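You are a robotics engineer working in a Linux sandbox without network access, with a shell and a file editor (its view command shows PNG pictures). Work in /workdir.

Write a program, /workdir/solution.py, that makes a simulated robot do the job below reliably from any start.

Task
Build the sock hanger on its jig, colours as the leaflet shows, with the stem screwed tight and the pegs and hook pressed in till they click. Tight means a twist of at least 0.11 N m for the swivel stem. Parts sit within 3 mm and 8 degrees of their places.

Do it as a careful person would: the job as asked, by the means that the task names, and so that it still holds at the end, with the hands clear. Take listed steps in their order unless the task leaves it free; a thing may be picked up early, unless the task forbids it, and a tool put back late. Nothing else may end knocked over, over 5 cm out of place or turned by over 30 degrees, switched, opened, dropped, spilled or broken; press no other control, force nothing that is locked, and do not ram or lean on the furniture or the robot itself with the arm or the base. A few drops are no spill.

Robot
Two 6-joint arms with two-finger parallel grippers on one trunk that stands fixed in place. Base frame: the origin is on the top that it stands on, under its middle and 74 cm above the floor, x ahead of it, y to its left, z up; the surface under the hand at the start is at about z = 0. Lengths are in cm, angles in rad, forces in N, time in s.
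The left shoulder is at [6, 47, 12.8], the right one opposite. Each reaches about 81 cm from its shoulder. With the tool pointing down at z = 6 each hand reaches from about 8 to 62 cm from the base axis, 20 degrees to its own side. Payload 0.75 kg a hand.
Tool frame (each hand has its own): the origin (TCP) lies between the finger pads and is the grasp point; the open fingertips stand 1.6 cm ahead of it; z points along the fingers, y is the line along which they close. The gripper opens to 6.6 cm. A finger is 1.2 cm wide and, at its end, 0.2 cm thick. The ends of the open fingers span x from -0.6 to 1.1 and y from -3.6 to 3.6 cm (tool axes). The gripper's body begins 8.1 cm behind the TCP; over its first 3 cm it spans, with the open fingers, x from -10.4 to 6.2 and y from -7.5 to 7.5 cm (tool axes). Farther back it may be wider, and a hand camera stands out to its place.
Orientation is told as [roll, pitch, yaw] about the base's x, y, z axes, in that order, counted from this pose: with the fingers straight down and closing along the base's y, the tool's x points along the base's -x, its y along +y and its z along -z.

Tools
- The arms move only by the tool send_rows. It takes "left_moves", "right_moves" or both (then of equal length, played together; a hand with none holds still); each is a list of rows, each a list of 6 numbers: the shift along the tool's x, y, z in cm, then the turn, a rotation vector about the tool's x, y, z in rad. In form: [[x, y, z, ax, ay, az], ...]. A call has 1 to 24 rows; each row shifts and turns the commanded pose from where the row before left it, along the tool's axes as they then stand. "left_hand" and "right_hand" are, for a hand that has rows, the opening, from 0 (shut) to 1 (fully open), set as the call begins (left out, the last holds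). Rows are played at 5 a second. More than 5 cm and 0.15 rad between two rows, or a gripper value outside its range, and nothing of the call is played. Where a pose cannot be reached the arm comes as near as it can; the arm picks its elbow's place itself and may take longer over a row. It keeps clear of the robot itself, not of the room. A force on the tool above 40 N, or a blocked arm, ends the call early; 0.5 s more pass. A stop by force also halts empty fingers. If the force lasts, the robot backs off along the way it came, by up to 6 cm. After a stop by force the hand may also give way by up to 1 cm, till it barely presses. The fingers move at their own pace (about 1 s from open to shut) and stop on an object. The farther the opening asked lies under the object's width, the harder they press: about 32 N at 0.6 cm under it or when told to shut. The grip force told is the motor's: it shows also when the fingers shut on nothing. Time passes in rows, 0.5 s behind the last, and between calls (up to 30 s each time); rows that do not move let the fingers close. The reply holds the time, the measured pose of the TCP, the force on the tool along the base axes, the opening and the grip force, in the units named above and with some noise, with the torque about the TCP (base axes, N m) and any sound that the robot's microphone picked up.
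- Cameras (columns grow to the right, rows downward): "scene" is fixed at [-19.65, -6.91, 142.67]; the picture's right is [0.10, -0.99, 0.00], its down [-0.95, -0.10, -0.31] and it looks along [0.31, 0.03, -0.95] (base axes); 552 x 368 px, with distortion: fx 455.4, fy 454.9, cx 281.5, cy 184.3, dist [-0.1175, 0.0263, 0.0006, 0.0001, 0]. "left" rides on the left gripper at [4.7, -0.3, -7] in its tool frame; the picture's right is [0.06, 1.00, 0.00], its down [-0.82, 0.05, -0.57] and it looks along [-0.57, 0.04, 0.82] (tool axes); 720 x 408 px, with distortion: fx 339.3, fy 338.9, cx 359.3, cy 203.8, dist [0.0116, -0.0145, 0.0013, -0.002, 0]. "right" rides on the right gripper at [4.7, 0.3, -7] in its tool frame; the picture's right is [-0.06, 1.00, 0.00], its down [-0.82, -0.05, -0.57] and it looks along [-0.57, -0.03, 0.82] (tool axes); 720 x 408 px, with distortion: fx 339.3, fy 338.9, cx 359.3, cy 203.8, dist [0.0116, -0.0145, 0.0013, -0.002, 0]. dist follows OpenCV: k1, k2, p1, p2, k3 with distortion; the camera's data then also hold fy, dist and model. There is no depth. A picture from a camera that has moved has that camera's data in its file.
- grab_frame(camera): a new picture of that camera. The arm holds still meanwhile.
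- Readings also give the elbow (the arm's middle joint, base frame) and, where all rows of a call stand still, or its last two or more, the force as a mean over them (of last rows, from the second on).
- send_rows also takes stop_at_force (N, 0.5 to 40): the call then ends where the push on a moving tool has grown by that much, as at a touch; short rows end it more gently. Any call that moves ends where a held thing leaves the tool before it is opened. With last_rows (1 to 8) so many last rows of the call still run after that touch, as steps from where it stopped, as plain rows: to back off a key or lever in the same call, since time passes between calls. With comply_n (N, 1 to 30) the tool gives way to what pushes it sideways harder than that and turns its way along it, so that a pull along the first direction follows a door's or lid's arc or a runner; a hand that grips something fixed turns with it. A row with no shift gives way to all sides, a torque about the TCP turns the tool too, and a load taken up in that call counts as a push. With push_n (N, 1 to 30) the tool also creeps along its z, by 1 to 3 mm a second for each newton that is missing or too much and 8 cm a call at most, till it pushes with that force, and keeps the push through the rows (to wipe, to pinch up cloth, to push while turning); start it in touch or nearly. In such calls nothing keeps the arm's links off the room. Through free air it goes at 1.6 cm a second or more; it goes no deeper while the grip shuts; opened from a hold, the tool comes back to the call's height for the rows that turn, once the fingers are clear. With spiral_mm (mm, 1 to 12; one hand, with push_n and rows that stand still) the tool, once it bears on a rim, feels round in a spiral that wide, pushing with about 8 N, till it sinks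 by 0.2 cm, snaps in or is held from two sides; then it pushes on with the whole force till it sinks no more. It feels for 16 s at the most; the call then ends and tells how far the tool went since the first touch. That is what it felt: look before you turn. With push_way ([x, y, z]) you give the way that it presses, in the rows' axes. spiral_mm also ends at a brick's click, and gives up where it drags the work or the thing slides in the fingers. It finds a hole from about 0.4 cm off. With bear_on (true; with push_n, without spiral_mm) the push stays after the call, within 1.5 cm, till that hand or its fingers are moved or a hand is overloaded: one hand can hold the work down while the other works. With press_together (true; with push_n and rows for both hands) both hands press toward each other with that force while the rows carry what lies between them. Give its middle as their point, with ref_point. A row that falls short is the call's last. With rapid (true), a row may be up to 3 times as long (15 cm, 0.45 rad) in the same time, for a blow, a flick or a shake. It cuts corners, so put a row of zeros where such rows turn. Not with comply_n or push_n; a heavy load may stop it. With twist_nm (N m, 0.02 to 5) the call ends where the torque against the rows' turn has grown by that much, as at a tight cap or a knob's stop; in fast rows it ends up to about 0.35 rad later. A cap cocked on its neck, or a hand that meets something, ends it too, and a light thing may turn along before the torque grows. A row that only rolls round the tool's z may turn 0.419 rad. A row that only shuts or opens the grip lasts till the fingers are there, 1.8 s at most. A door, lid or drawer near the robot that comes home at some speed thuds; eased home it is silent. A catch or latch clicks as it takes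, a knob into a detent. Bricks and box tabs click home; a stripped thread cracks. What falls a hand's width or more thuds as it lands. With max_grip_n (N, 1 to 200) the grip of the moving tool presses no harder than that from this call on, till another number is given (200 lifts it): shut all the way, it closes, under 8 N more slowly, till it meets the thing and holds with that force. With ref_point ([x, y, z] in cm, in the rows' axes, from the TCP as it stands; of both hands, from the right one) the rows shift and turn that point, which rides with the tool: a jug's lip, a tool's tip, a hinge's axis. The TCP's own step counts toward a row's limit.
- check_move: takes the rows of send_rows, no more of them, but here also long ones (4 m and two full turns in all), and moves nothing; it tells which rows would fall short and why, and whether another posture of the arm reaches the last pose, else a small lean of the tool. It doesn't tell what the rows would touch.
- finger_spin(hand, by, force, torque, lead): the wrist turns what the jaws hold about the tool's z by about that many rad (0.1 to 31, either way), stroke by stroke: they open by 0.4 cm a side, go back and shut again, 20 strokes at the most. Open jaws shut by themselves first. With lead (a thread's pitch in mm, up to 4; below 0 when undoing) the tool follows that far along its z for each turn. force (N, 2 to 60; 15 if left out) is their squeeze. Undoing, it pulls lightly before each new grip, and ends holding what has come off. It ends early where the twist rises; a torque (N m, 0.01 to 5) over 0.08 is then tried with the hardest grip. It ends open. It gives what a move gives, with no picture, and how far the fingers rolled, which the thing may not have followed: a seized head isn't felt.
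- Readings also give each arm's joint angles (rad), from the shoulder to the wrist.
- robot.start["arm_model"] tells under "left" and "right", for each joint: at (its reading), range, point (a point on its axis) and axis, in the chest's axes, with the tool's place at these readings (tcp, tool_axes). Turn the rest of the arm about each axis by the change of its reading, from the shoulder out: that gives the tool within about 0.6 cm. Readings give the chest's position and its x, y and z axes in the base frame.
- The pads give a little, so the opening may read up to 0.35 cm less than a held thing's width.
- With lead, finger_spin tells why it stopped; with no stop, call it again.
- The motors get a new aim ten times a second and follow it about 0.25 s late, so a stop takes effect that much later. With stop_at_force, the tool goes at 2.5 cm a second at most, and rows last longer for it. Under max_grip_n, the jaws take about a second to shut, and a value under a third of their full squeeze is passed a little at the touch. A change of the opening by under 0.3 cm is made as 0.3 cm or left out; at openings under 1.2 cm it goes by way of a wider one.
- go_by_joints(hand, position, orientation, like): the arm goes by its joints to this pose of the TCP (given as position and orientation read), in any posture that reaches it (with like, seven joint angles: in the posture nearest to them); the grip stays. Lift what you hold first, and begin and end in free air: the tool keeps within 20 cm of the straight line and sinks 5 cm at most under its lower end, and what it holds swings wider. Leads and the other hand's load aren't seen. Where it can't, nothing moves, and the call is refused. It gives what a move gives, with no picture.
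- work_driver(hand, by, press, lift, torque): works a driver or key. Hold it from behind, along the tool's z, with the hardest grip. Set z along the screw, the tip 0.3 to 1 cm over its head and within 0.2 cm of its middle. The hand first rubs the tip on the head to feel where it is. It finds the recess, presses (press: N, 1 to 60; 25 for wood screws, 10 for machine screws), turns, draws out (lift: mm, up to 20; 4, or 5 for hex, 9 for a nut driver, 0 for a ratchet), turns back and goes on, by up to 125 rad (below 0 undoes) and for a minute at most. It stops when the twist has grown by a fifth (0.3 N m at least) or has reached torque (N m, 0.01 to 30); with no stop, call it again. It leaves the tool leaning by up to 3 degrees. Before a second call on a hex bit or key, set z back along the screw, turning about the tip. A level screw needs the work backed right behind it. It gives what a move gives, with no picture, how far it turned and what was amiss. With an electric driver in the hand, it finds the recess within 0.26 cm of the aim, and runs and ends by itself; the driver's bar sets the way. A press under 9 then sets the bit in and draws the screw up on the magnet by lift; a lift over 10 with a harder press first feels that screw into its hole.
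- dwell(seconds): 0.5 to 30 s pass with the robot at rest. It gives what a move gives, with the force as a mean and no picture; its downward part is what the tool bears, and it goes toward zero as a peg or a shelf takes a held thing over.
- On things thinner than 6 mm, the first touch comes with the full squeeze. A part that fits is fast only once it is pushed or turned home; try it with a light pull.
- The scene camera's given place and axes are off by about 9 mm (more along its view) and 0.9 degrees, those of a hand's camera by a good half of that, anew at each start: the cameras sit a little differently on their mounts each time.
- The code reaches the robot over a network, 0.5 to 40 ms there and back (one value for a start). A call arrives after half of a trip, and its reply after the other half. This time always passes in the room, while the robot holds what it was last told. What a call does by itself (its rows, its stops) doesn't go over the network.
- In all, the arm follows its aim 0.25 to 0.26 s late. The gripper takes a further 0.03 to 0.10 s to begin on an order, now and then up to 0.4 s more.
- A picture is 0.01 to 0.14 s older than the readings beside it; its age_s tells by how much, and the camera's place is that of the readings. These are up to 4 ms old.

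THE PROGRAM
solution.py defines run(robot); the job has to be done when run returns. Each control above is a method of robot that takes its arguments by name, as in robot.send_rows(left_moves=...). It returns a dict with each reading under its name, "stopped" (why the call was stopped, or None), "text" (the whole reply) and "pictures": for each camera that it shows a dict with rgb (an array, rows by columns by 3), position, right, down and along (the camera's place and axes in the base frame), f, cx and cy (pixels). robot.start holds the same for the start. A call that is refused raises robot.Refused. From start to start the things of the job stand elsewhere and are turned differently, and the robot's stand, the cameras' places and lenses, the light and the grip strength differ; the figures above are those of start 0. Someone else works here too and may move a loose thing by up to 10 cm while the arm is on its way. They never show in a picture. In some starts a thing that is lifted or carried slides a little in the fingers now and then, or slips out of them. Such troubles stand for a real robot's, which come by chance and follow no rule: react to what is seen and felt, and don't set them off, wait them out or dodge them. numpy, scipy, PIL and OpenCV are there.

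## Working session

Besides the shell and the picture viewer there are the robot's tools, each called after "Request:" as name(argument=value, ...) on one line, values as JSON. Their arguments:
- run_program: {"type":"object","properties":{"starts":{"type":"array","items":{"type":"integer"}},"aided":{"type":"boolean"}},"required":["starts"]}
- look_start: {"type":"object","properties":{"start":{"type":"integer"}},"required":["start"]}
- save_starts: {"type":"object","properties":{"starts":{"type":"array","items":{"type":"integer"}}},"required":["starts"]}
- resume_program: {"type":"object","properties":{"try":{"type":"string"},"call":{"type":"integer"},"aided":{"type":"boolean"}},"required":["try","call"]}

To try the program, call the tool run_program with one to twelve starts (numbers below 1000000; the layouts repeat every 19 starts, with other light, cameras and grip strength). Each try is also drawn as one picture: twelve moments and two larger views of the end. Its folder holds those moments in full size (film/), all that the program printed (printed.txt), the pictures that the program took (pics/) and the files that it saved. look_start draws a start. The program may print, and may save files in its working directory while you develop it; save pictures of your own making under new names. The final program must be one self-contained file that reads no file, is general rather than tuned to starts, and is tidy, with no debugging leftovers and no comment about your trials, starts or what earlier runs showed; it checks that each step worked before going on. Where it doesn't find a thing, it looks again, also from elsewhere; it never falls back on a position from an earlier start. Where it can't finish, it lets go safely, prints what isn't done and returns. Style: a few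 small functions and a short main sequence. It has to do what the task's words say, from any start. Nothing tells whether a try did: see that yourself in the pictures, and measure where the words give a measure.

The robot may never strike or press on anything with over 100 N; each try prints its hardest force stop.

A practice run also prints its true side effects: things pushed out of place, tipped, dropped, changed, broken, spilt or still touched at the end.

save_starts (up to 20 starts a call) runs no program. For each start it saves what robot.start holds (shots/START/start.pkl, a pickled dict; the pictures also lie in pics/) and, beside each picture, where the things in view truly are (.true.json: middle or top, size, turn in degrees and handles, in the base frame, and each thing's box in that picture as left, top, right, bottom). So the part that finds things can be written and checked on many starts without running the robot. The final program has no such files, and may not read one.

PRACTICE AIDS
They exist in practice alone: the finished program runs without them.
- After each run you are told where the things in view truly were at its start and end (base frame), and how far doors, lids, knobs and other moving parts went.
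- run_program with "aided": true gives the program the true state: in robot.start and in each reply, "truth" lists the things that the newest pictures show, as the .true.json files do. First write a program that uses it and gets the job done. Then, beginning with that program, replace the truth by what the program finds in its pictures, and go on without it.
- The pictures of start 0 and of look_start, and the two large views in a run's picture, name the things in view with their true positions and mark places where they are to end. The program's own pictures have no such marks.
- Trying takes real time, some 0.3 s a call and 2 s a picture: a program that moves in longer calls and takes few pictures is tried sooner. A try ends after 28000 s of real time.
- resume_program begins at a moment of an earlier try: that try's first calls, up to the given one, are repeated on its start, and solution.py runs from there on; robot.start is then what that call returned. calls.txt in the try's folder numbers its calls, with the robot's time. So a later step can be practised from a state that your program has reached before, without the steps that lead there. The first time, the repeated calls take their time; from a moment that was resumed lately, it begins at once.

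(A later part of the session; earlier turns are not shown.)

View /workdir/tmp/a.png

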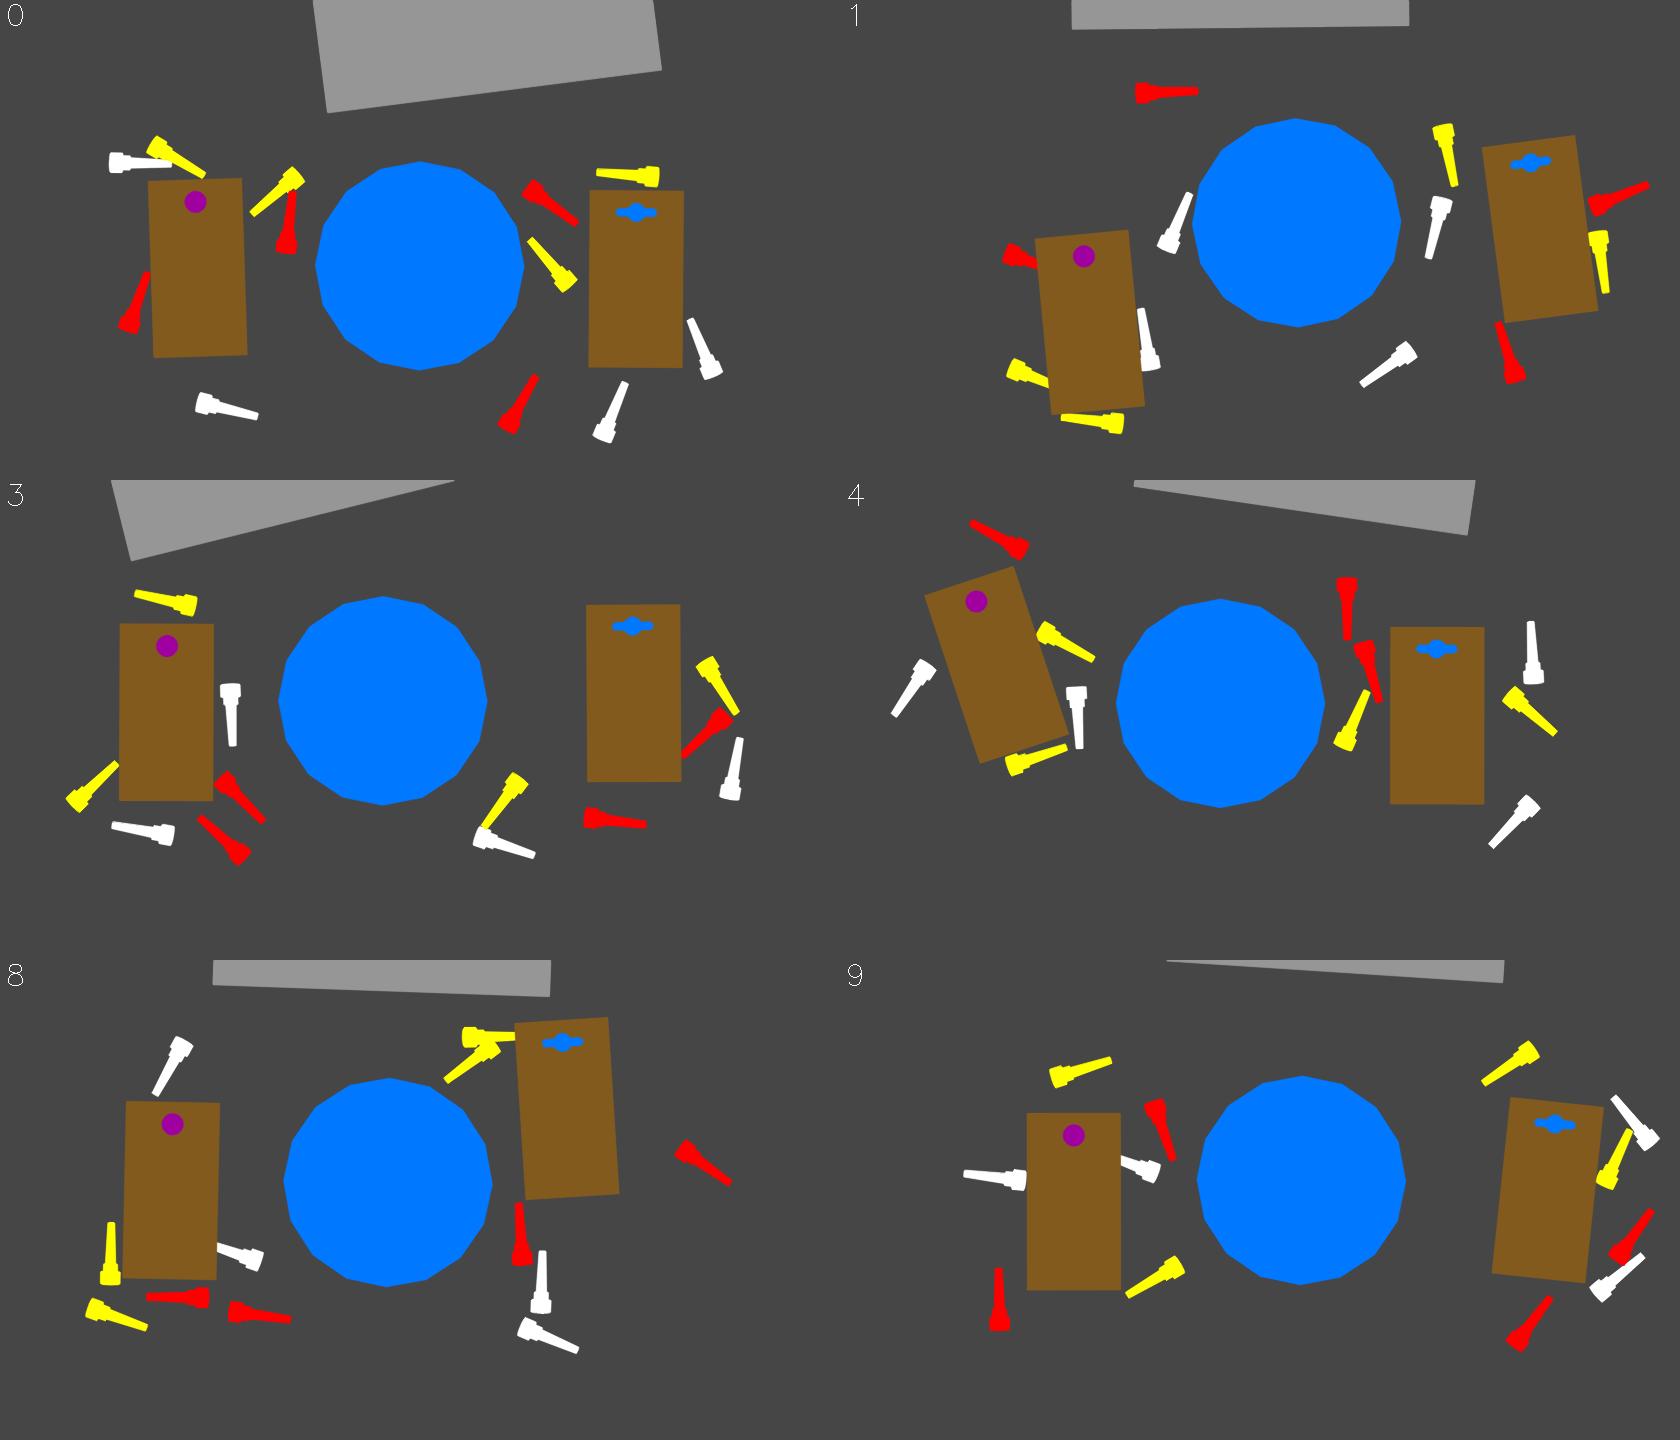

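```bash
cd /workdir && ls . src dev && cat src/a_base.py
```

```text
.:
dev
pics
runs
shots
solution.py
src
start0
tmp

dev:
cal0.py
calib0.py
core.py
e10.py
e2.py
e3.py
e4.py
e5.py
e6.py
e7.py
e8.py
e9.py
errfit.py
hist.py
kin.py
lib.py
pics.py
s1.py
sheet.py
t_a.py
t_b.py
t_col.py
t_find.py
t_fing.py
t_grasp.py
t_ins.py
t_leaf.py
t_plan.py
t_ring.py
t_sheet.py
t_side.py
t_st.py
t_zoom.py
vis0.py
x.sh

src:
a_base.py
b_vision.py
c_things.py
"""Builds the sock hanger on its jig: twelve pegs as the leaflet shows, then the stem, then the hook.

Lengths are in cm and angles in rad. A pose is a 4 x 4 matrix; most helpers also take stacks of poses.
"""
from collections import namedtuple
from functools import cached_property
from itertools import product

import cv2
import numpy as np
from numpy.linalg import inv, norm
from scipy.optimize import least_squares
from scipy.spatial.transform import Rotation


class Trouble(Exception):
    """A step did not go as planned."""


# ---------------------------------------------------------------- poses and solids

X, Y, Z = range(3)
UP = np.array([0.0, 0.0, 1.0])
Solid = namedtuple("Solid", "pose half radius pad")  # a box, widened by a radius round its z axis


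def unit(v):
    return v / norm(v, axis=-1, keepdims=True)


def shift(*xyz):
    offset = np.stack(np.broadcast_arrays(*xyz), -1) if len(xyz) == 3 else np.asarray(xyz[0])
    pose = np.tile(np.eye(4), offset.shape[:-1] + (1, 1))
    pose[..., :3, 3] = offset
    return pose


def turn(axis, angle):
    pose = np.tile(np.eye(4), np.shape(angle) + (1, 1))
    i, j = (axis + 1) % 3, (axis + 2) % 3
    pose[..., i, i] = pose[..., j, j] = np.cos(angle)
    pose[..., j, i], pose[..., i, j] = np.sin(angle), -np.sin(angle)
    return pose


def from_row(row):
    """The pose for a shift followed by a rotation vector."""
    pose = shift(row[..., :3])
    pose[..., :3, :3] = Rotation.from_rotvec(row[..., 3:]).as_matrix()
    return pose


def to_row(pose):
    return np.concatenate([at(pose), Rotation.from_matrix(pose[..., :3, :3]).as_rotvec()], -1)


def at(pose):
    return pose[..., :3, 3]


def carry(pose, points):
    return points @ pose[..., :3, :3].swapaxes(-1, -2) + pose[..., None, :3, 3]


def grid(*axes):
    """All combinations of the given values, one array for each axis."""
    return np.array(list(product(*axes)), float).T


def gaps(points, solid):
    """How far each point lies outside a solid's padding."""
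    beyond = np.abs(carry(inv(solid.pose), points)) - solid.half
    out = np.maximum(beyond, 0)
    side = np.hypot(out[:, 0], out[:, 1]) + np.minimum(beyond[:, :2].max(1), 0) - solid.radius
    inside = np.minimum(np.maximum(side, beyond[:, 2]), 0)
    return np.hypot(np.maximum(side, 0), out[:, 2]) + inside - solid.pad


def clearance(balls, solids, most=3.0):
    """The least gap to any solid, for each set of balls (rows of x, y, z, radius)."""
    flat = balls.reshape(-1, 4)
    gap = np.full(len(flat), most)
    for solid in solids:
        reach = np.abs(solid.pose[:3, :3]) @ np.add(solid.half, [solid.radius, solid.radius, 0])
        reach, middle = reach + solid.pad + most, at(solid.pose)
        near = np.flatnonzero(flat[:, Z] - flat[:, 3] < middle[Z] + reach[Z])
        for axis in (Y, X):
            near = near[np.abs(flat[near, axis] - middle[axis]) - flat[near, 3] < reach[axis]]
        gap[near] = np.minimum(gap[near], gaps(flat[near, :3], solid) - flat[near, 3])
    return gap.reshape(balls.shape[:-1]).min(-1)


def skin(sections, step, radius):
    """Balls over the surface of a block given by its cross-sections (z, x0, x1, y0, y1)."""
    def spaced(a, b):
        return np.linspace(a, b, int(np.max(np.abs(np.subtract(b, a))) / step) + 2)
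    levels = np.vstack([spaced(a, b)[:-1] for a, b in zip(sections, sections[1:])] + [sections[-1]])
    return np.array([(x, y, z, radius) for z, x0, x1, y0, y1 in levels
                     for x in spaced(x0, x1) for y in spaced(y0, y1)
                     if x in (x0, x1) or y in (y0, y1) or z == levels[0][0]])


def carry_balls(pose, balls):
    points = carry(pose, balls[:, :3])
    return np.concatenate([points, np.broadcast_to(balls[:, 3:], points.shape[:-1] + (1,))], -1)


# ---------------------------------------------------------------- the arms

OPEN = 6.6
TIP = 1.6  # the fingertips' place along the tool's z
FINGER = skin([(TIP, -.42, .82, 0, .2), (-3.8, -2.1, 2.9, 0, 2.2), (-5, -1.8, 2.6, 0, 2.4),
               (-7.5, -1.5, 2.3, 0, 2.4)], 1.2, 0.02)
FINGER_CORNERS = np.vstack([grid((-.45, .85), (0, .25), [TIP]).T, grid((-1.8, 2.2), (0, 2.2), (-3.8, -7)).T])
PALM = np.vstack([skin([(-7.5, -1.3, 2.3, -7.5, 7.5), (-9.8, -1.3, 2.3, -7.5, 7.5)], 1.9, 0.2),
                  skin([(-7.2, 2.3, 6.3, -1.1, 1.1), (-9.6, 2.3, 6.3, -1.1, 1.1)], 1.4, 0.1),
                  skin([(-9.7, -10.2, 2, -3.3, 3.3), (-13.7, -11.6, 2, -3.3, 3.3)], 2.3, 0.5),
                  [(0, 0, z, 3.6) for z in (-15, -18, -21)]])
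FOREARM = np.array([(x, 0, 0, 3.8) for x in range(0, 30, 3)], float)
LOWEST = np.array([-2.9, -1.7, 0.45, -2.95, -1.7, -2.97])
HIGHEST = np.array([2.9, 1.15, 2.95, 2.95, 2.12, 2.97])
FRICTION_LAG = np.array([3.5, 6, 6, 3, 3, 4]) * 1e-3  # how far a moving joint trails its aim
GIVE = np.array([3, 3, 5, 12, 15, 30]) * 1e-5  # rad for each N cm on a joint
TRANSIT_ROOM = 2.0


class Arm:
    """One arm: its kinematics, corrected by calibration, and its moves."""

    def __init__(self, robot, side):
        self.robot, self.side = robot, side
        self.sign = 1 if side == "left" else -1
        self.shoulder = np.add(robot.start["arm_model"][side]["point"][1], [0, 0, 12.8])
        self.errors = np.zeros(18)  # of the joints' zeros, the shoulder's pose and the camera's pose
        self.load = None  # the part in the fingers, and its pose in the tool's frame
        self.read(robot.start)
        self.aim, self.way = self.q, np.zeros(6)

    def links(self, q):
        """Poses of the upper arm, the forearm and the tool for joint angles free of error."""
        q = np.moveaxis(q, -1, 0)
        upper = shift(self.shoulder) @ turn(Z, -self.sign * q[0]) @ turn(Y, q[1])
        fore = upper @ shift(6, 0, 30) @ turn(Y, q[2] - np.pi / 2)
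        wrist = turn(X, -self.sign * q[3]) @ turn(Y, q[4]) @ turn(X, -self.sign * q[5])
        return upper, fore, fore @ shift(30, 0, 0) @ wrist @ shift(20, 0, 0) @ turn(Y, np.pi / 2)

    def footing(self):
        return shift(self.shoulder) @ from_row(self.errors[6:12]) @ shift(-self.shoulder)

    def tool(self, q=None):
        """Where the tool truly is at these readings of the joints."""
        return self.footing() @ self.links((self.q if q is None else q) + self.errors[:6])[2]

    def joints(self, pose, bend):
        """Readings that put the tool at a pose, the wrist bent down (1) or up (-1); NaN if out of reach."""
        pose = inv(self.footing()) @ pose
        x, y, z = np.moveaxis(at(pose) - 20 * pose[..., :3, Z] - self.shoulder, -1, 0)
        out, upper, kink = np.hypot(x, y), np.hypot(6, 30), np.arctan2(6, 30)
        span = np.hypot(out, z)
        with np.errstate(invalid="ignore"):
            lift = np.pi / 2 - np.arctan2(z, out) - np.arccos((span ** 2 + 36) / (2 * upper * span)) - kink
            elbow = np.pi - np.arccos((1836 - span ** 2) / (60 * upper)) + kink
        swing = np.arctan2(y, x)
        w = turn(Y, np.pi / 2 - lift - elbow) @ turn(Z, -swing) @ pose @ turn(Y, -np.pi / 2)
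        q = np.stack([-self.sign * swing, lift, elbow,
                      -self.sign * np.arctan2(bend * w[..., 1, 0], -bend * w[..., 2, 0]),
                      bend * np.arccos(np.clip(w[..., 0, 0], -1, 1)),
                      -self.sign * np.arctan2(bend * w[..., 0, 1], bend * w[..., 0, 2])], -1)
        q = q - self.errors[:6]
        return np.where(((q > LOWEST) & (q < HIGHEST)).all(-1, keepdims=True), q, np.nan)

    def jacobian(self, q):
        poses = self.links(q + np.vstack([np.zeros(6), 1e-5 * np.eye(6)]))[2]
        return to_row(inv(poses[0]) @ poses[1:]).T / 1e-5

    def balls(self, q, width, loaded=True):
        """The forearm, the hand and what it holds, as balls."""
        _, fore, tool = (self.footing() @ link for link in self.links(q + self.errors[:6]))
        finger = FINGER + [0, width / 2, 0, 0]
        hand = [finger, finger * [1, -1, 1, 1], PALM]
        if self.load and loaded:
            hand.append(carry_balls(self.load[1], self.load[0].kind.balls))
        return np.concatenate([carry_balls(tool, np.vstack(hand)), carry_balls(fore, FOREARM)], -2)

    def fingers(self):
        """The corners of each finger."""
        return [carry(self.tool(), (FINGER_CORNERS + [0, self.width / 2, 0]) * [1, side, 1]) for side in (1, -1)]

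    def solids(self, q=None):
        """The arm as an obstacle for the other one."""
        upper, fore, tool = self.links((self.q if q is None else q) + self.errors[:6])
        return [Solid(upper @ shift(3, 0, 15), (6, 4, 19), 0, 3),
                Solid(fore @ shift(15, 0, 0), (18, 4, 4), 0, 3),
                Solid(tool @ shift(.4, 0, -3), (3, 4.5, 4.6), 0, 2),
                Solid(tool @ shift(2.5, 0, -8.6), (3.8, 7.5, 1.3), 0, 2.5),
                Solid(tool @ shift(-4, 0, -12), (7.5, 3.3, 2.3), 0, 2.5),
                Solid(tool @ shift(0, 0, -18), (0, 0, 5), 3.6, 2.5)]

    def read(self, reply):
        """Takes in a reply; the joints' coarse readings are sharpened by that of the tool's pose."""
        self.reply, self.width = reply, reply[self.side + "_width"]
        roll, pitch, yaw = reply[self.side + "_orientation"]
        told = shift(reply[self.side + "_position"]) @ turn(Z, yaw) @ turn(Y, pitch) @ turn(X, roll)
        q = np.delete(reply[self.side + "_joint angles"], 2)
        weights = np.array([.1, .1, .1, 1, 1, 1])
        slope = weights[:, None] * self.jacobian(q)
        miss = weights * to_row(inv(self.links(q)[2]) @ told @ turn(Y, np.pi))
        self.q = q + np.linalg.solve(slope.T @ slope + np.eye(6), slope.T @ miss)

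    def play(self, aims, width=None, **options):
        """Sends the motors through a list of aims. Returns whether a click was heard."""
        poses = self.links(np.vstack([self.aim, aims]))[2]
        rows = np.round(to_row(inv(poses[:-1]) @ poses[1:]), 7).tolist()
        if width is not None:
            options[self.side + "_hand"] = min(width / OPEN, 1.0)
        self.clicked = False
        for first in range(0, len(rows), 24):
            self.read(self.robot.send_rows(**{self.side + "_moves": rows[first:first + 24]}, **options))
            self.clicked |= any(word in self.reply["text"] for word in ("snap", "click"))
            if self.reply["stopped"]:
                self.aim, self.way = self.q, np.zeros(6)
                raise Trouble(self.reply["stopped"])
        self.aim = aims[-1]
        return self.clicked

    def spaced(self, corners, fine=1):
        """Joint angles through the corners, near enough to each other to be played as rows."""
        path = []
        for a, b in zip(corners, corners[1:]):
            poses = self.links(np.linspace(a, b, 9))[2]
            steps = to_row(inv(poses[:-1]) @ poses[1:])
            count = 8 * max(norm(steps[:, :3], axis=1).max() / 4, norm(steps[:, 3:], axis=1).max() / .12)
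            path.extend(np.linspace(a, b, int(max(count, np.abs(b - a).max() / .15) * fine) + 2)[1:])

    def follow(self, path, **options):
        """Moves the joints along a path, aiming ahead of each by as much as it trails."""
        lag = np.clip(self.aim - self.q - FRICTION_LAG * self.way, -.02, .02)
        aims = []
        for before, q in zip([self.q, *path], path):
            self.way = np.clip(self.way + (q - before) / .002, -1, 1)
            aims.append(q + lag + FRICTION_LAG * self.way)
        return self.play(self.spaced([self.aim, *aims, aims[-1]]), **options)

    def line(self, goal, step):
        """Joint angles along the straight line from the tool's pose to another."""
        start = self.tool()
        move = to_row(inv(start) @ goal)
        count = int(max(norm(move[:3]) / step, norm(move[3:]) / .08)) + 1
        poses = start @ from_row(np.linspace(0, 1, count + 1)[1:, None] * move)
        path = self.joints(poses, np.sign(self.q[4] + self.errors[4]))
        if not (np.abs(np.diff([self.q, *path], axis=0)) < .7).all():
            raise Trouble("the arm cannot follow the line")
        return path

    def slide(self, goal, step=1.5, **options):
        return self.follow(self.line(goal, step), **options)

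    def settle(self, goal, within, tries=5):
        """Corrects the tool's place till it is near enough to the goal."""
        for _ in range(tries):
            if norm(at(self.tool()) - at(goal)) < within:
                return
            self.slide(goal, 0.15)

    def grip(self, width, **options):
        self.play([self.aim] * 2, width, **options)

    def route(self, goal, solids, width):
        """Corners of a free path to the goal: straight if it can be, else by ever wider detours."""
        chance = np.random.default_rng(0)
        ends = clearance(self.balls(np.array([self.q, goal]), width), solids)
        for attempt in range(400):
            size = min(0.15 + attempt / 60, 1.5)
            detour = chance.normal([0, -.18, -.3, 0, 0, 0], [.25, .2, .25, .3, .4, .5], (2, 6)) * size
            along = np.sort(chance.uniform(-.5, 1.5, (2, 1)), 0).clip(0, 1)
            vias = (self.q + along * (goal - self.q) + detour).clip(LOWEST, HIGHEST)
            corners = [self.q, *vias[:(attempt > 0) + (attempt > 10)], goal]
            path = self.spaced(corners, fine=2)
            gone = np.cumsum(norm(np.diff([self.q, *path], axis=0), axis=1)) * 4
            need = np.minimum(np.minimum(ends[0] + gone, ends[1] + gone[-1] - gone) - .3, TRANSIT_ROOM)
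            if all((clearance(self.balls(path[k::3], width), solids) >= need[k::3]).all()
                   for k in range(min(3, len(path)))):
                return corners
        raise Trouble("no free way for the %s arm" % self.side)

    def travel(self, goal, solids, width=None):
        for _ in range(3):
            corners = self.route(goal, solids, max(self.width, width or 0))
            self.follow(self.spaced(corners), width=width)
            if np.abs(self.q - goal).max() < 0.3:
                return
        raise Trouble("the %s arm did not arrive" % self.side)
```

```bash
cd /workdir && cat src/b_vision.py
```

```text
# ---------------------------------------------------------------- pictures

def ramp(value, low, high):
    return np.clip((value - low) / (high - low), 0, 1)


def hull(pixels):
    return pixels[cv2.convexHull(pixels.astype(np.float32), returnPoints=False)[:, 0]]


COLOURS = {  # ramps on a pixel's tones, counted from those of the table; the lowest of them counts
    "blue": lambda r, b, light: [ramp(1.6 * b - r, .2, .8)],
    "red": lambda r, b, light: [ramp(r + .8 * b, .4, .8), ramp(light, -2.6, -2.2)],
    "yellow": lambda r, b, light: [ramp(-b, .12, .42), ramp(-b - r, -.14, .06)],
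    "white": lambda r, b, light: [ramp(r + b + .15 * light, .14, .34), ramp(r + b, .1, .2), ramp(b - .5 * r, -.2, -.1),
                                  ramp(r - .5 * b, -.15, -.03), ramp(light, -.8, -.4)],
    "wood": lambda r, b, light: [ramp(r - .6 * b, .06, .2), ramp(r + b, -.35, -.15), ramp(r + b, .75, .55)],
    "black": lambda r, b, light: [ramp(light, .1, -.7), ramp(r, .03, .11), ramp(r, .8, .6)],
}


class View:
    """A picture freed of distortion, with its camera's pose and maps of the colours in it."""

    def __init__(self, picture, arm=None):
        self.focal = np.array([picture["f"], picture.get("fy", picture["f"])])
        self.middle = np.array([picture["cx"], picture["cy"]])
        self.size = picture["rgb"].shape[1::-1]
        lens = np.vstack([np.c_[np.diag(self.focal), self.middle], UP])
        bend = np.array(picture.get("dist", [0.0] * 5))
        maps = cv2.initUndistortRectifyMap(lens, bend, None, lens, self.size, cv2.CV_32FC1)
        self.rgb = cv2.remap(picture["rgb"], *maps, cv2.INTER_LINEAR, borderMode=cv2.BORDER_REPLICATE)
        self.pose = shift(picture["position"])
        self.pose[:3, :3] = Rotation.from_matrix(np.c_[picture["right"], picture["down"], picture["along"]]).as_matrix()
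        self.arm, self.maps = arm, {}
        self.clear = np.pad(np.ones(np.subtract(self.size[::-1], 6), np.uint8), 3)
        if arm:
            self.q, self.mount = arm.q, inv(arm.links(arm.q)[2]) @ self.pose
            self.place()
            for points in arm.fingers():
                self.hide(points)

    def place(self):
        self.pose = self.arm.tool(self.q) @ self.mount @ from_row(self.arm.errors[12:])

    def project(self, points, camera=None):
        local = carry(inv(self.pose if camera is None else camera), points)
        return local[..., :2] / np.maximum(local[..., 2:], 0.5) * self.focal + self.middle

    def onto(self, pixels, height, camera=None):
        """Where the pixels' rays meet a level plane."""
        camera = self.pose if camera is None else camera
        rays = np.c_[(pixels - self.middle) / self.focal, np.ones(len(pixels))] @ camera[:3, :3].T
        return at(camera) + rays * (height - camera[Z, 3]) / np.minimum(rays[:, 2:], -1e-3)

    def hide(self, points):
        """Leaves the part of the picture that a convex thing covers out of account."""
        corners = hull(self.project(points)).astype(np.int32)
        cv2.fillConvexPoly(self.clear, corners, 0)
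        cv2.polylines(self.clear, [corners], True, 0, 5)

    def tones(self):
        """Logarithms of red over green, blue over green, and green."""
        red, green, blue = cv2.split(np.log(cv2.GaussianBlur(self.rgb + np.float32(4), (0, 0), .7)))
        return red - green, blue - green, green

    def table_tone(self):
        """The commonest of the greenish tones in the picture."""
        tones, tone = np.dstack(self.tones())[::6, ::6].reshape(-1, 3), np.array([-.2, -.13, 0])
        for _ in range(4):
            tone = np.median(tones[np.argsort(norm((tones - tone)[:, :2], axis=1))[:len(tones) // 5]], 0)
        return tone

    def colour(self, name, blur=0):
        """How surely each pixel has that colour, from 0 to 255."""
        if name not in self.maps:
            tones = [tone - np.float32(table) for tone, table in zip(self.tones(), self.arm.table_tone)]
            self.maps[name] = (255 * np.min(COLOURS[name](*tones), 0)).astype(np.uint8)
        return cv2.GaussianBlur(self.maps[name], (0, 0), blur) if blur else self.maps[name]

    def index(self, points):
        """Where the points show in the flattened picture; those beyond it fall on its rim."""
        lens = np.vstack([np.c_[np.diag(self.focal), self.middle + .5], UP]) @ inv(self.pose)[:3]
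        column, row, depth = (lens[:, :3] @ points.reshape(-1, 3).T + lens[:, 3:]).astype(np.float32)
        column, row = ((along / np.maximum(depth, 1e-3)).clip(0, size - 1).astype(np.int32)
                       for along, size in zip((column, row), self.size))
        return (row * self.size[0] + column).reshape(points.shape[:-1])


def evidence(views, colour, points, blur=0):
    """How much each point has the colour, from 0 to 1, in the views that see it; and whether any does."""
    total, seen = np.zeros((2,) + points.shape[:-1], np.uint16)
    for view in views:
        index = view.index(points)
        total += np.take(view.colour(colour, blur) * view.clear, index)
        seen += np.take(view.clear, index)
    return total / np.maximum(seen, 1) / 255, seen > 0


def fit(views, colour, outline, spread, blurs):
    """Finds the numbers, each near zero, with which a shape covers just what has its colour.

    outline(view, numbers, pixels) tells how far the pixels lie outside the shape, in pixels.
    """
    steps, chance = np.zeros(len(spread) + 1), np.random.default_rng(0)

    def outside(view, steps, pixels):  # the last number widens the shape, as colours bleed
        return outline(view, steps[:-1] * spread, pixels) - .2 * steps[-1]
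    for blur in blurs:
        samples = []
        for view in views:
            pixels = band(view, lambda pixels: outside(view, steps, pixels), 2 * blur + 1)
            pixels = chance.permutation(pixels)[:int(6000 / blur)]
            samples.append((view, pixels, view.colour(colour, blur / 2)[pixels[:, 1], pixels[:, 0]] / 255))

        def misfit(trial):
            return np.concatenate([.5 - .5 * np.tanh(outside(view, trial, pixels) / blur) - shade
                                   for view, pixels, shade in samples] + [trial])
        steps = least_squares(misfit, steps, max_nfev=6, ftol=1e-3, xtol=1e-3, loss="soft_l1", f_scale=.3).x
    return steps[:-1] * spread


def band(view, outside, width):
    """The pixels in clear view that lie within some width of an outline."""
    coarse = np.mgrid[3:view.size[0] - 3:7, 3:view.size[1] - 3:7].reshape(2, -1).T
    coarse = coarse[np.abs(outside(coarse)) < width + 5]
    pixels = (coarse[:, None] + np.mgrid[-3:4, -3:4].reshape(2, -1).T).reshape(-1, 2)
    return pixels[(np.abs(outside(pixels)) < width) & (view.clear[pixels[:, 1], pixels[:, 0]] > 0)]


# ---------------------------------------------------------------- the ring, and calibration on it

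RING_BOTTOM, RING_TOP = 7.6, 8.35
EYES = np.array([(radius * np.cos(k * np.pi / 4), radius * np.sin(k * np.pi / 4), RING_TOP)
                 for radius, first in ((6, 1), (11.5, 0), (11.5, 1)) for k in range(first, 8, 2)])
ERROR_SPREAD = np.repeat([.05, .05, .3, .005, .6, .01], 3)


def ring_outside(x, y):
    """How far points lie outside the ring, seen from above."""
    x, y = np.maximum(np.abs(x), np.abs(y)), np.minimum(np.abs(x), np.abs(y))
    out = np.hypot(x, y)
    eye = np.min([np.hypot(x - a, y - b) for a, b, _ in EYES[::4]], 0)
    parts = [np.abs(out - 11.5) - .37, np.abs(out - 6) - .335, np.maximum(y - .445, out - 11.5),
             eye - 1.4, out - 1.8]
    return np.maximum(np.min(parts, 0), .975 - eye)


def ring_match(view, poses, blur):
    """How well the ring, at each of some poses, matches the blue in a view."""
    points = np.random.default_rng(0).uniform([-14, -14, 8], [14, 14, 8], (500, 3))
    pattern = ramp(ring_outside(points[:, X], points[:, Y]), .6, -.2)
    blue = evidence([view], "blue", carry(poses, points), blur)[0]
    blue, pattern = blue - blue.mean(1, keepdims=True), pattern - pattern.mean()
    return blue @ pattern / (norm(blue, axis=1) + 1) / norm(pattern)


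def find_ring(view, around, reach, yaws):
    """The ring's pose as a view shows it, or None."""
    x, y = grid(*[np.arange(-reach, reach, .6)] * 2)
    blur = .35 * view.focal[0] / norm(at(view.pose) - at(around))
    places = around @ shift(x, y, 0)
    places = places[np.argsort(-evidence([view], "blue", at(places) + 8 * UP, 2 * blur)[0])[:150]]
    poses = np.concatenate([places @ turn(Z, yaw) @ shift(0, 0, z) for yaw in yaws for z in (-1, 0, 1)])
    match = ring_match(view, poses, blur)
    return poses[match.argmax()] if match.max() > .3 else None


def camera_by_ring(view, ring, blurs=(7, 4, 2.5, 1.3, 1.3)):
    """The camera's pose in the ring's frame, found from a near guess at the ring's pose; or None."""
    camera = inv(ring) @ view.pose
    pivot = shift(0, 0, norm(at(camera) - 8 * UP))

    def outline(view, row, pixels):
        trial = camera @ pivot @ from_row(row) @ inv(pivot)
        low, high = view.onto(pixels, RING_BOTTOM, trial), view.onto(pixels, RING_TOP, trial)
        points = np.array([low, (low + high) / 2, high])
        return ring_outside(points[..., X], points[..., Y]).min(0) * view.focal[0] / norm(low - at(trial), axis=1)
    row = fit([view], "blue", outline, np.array([2, 2, 2, .1, .1, .1]), blurs)
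    camera = camera @ pivot @ from_row(row) @ inv(pivot)
    return camera if ring_match(view, (view.pose @ inv(camera))[None], 2)[0] > .5 else None


def solve_errors(arms, ring, sightings):
    """Sets the arms' errors so that their cameras' poses agree with those that the ring showed.

    Returns the ring's pose and how badly each sighting fits.
    """
    ahead, scales = shift(0, 0, 25), np.array([.03, .03, .05, .004, .004, .002])

    def ring_at(steps):
        return ring @ shift(3 * steps[-3], 3 * steps[-2], 0) @ turn(Z, .1 * steps[-1])

    def misfit(steps):
        for arm, errors in zip(arms, steps[:-3].reshape(2, -1)):
            arm.errors = errors * ERROR_SPREAD
        for view, _ in sightings:
            view.place()
        misses = [inv(ring_at(steps) @ camera @ ahead) @ view.pose @ ahead for view, camera in sightings]
        return np.r_[(to_row(np.array(misses)) / scales).ravel(), steps]
    steps = np.r_[np.concatenate([arm.errors / ERROR_SPREAD for arm in arms]), 0, 0, 0]
    steps = least_squares(misfit, steps, loss="soft_l1", f_scale=3, max_nfev=12, ftol=1e-4).x
    return ring_at(steps), norm(misfit(steps)[:-len(steps)].reshape(-1, 6), axis=1)
```

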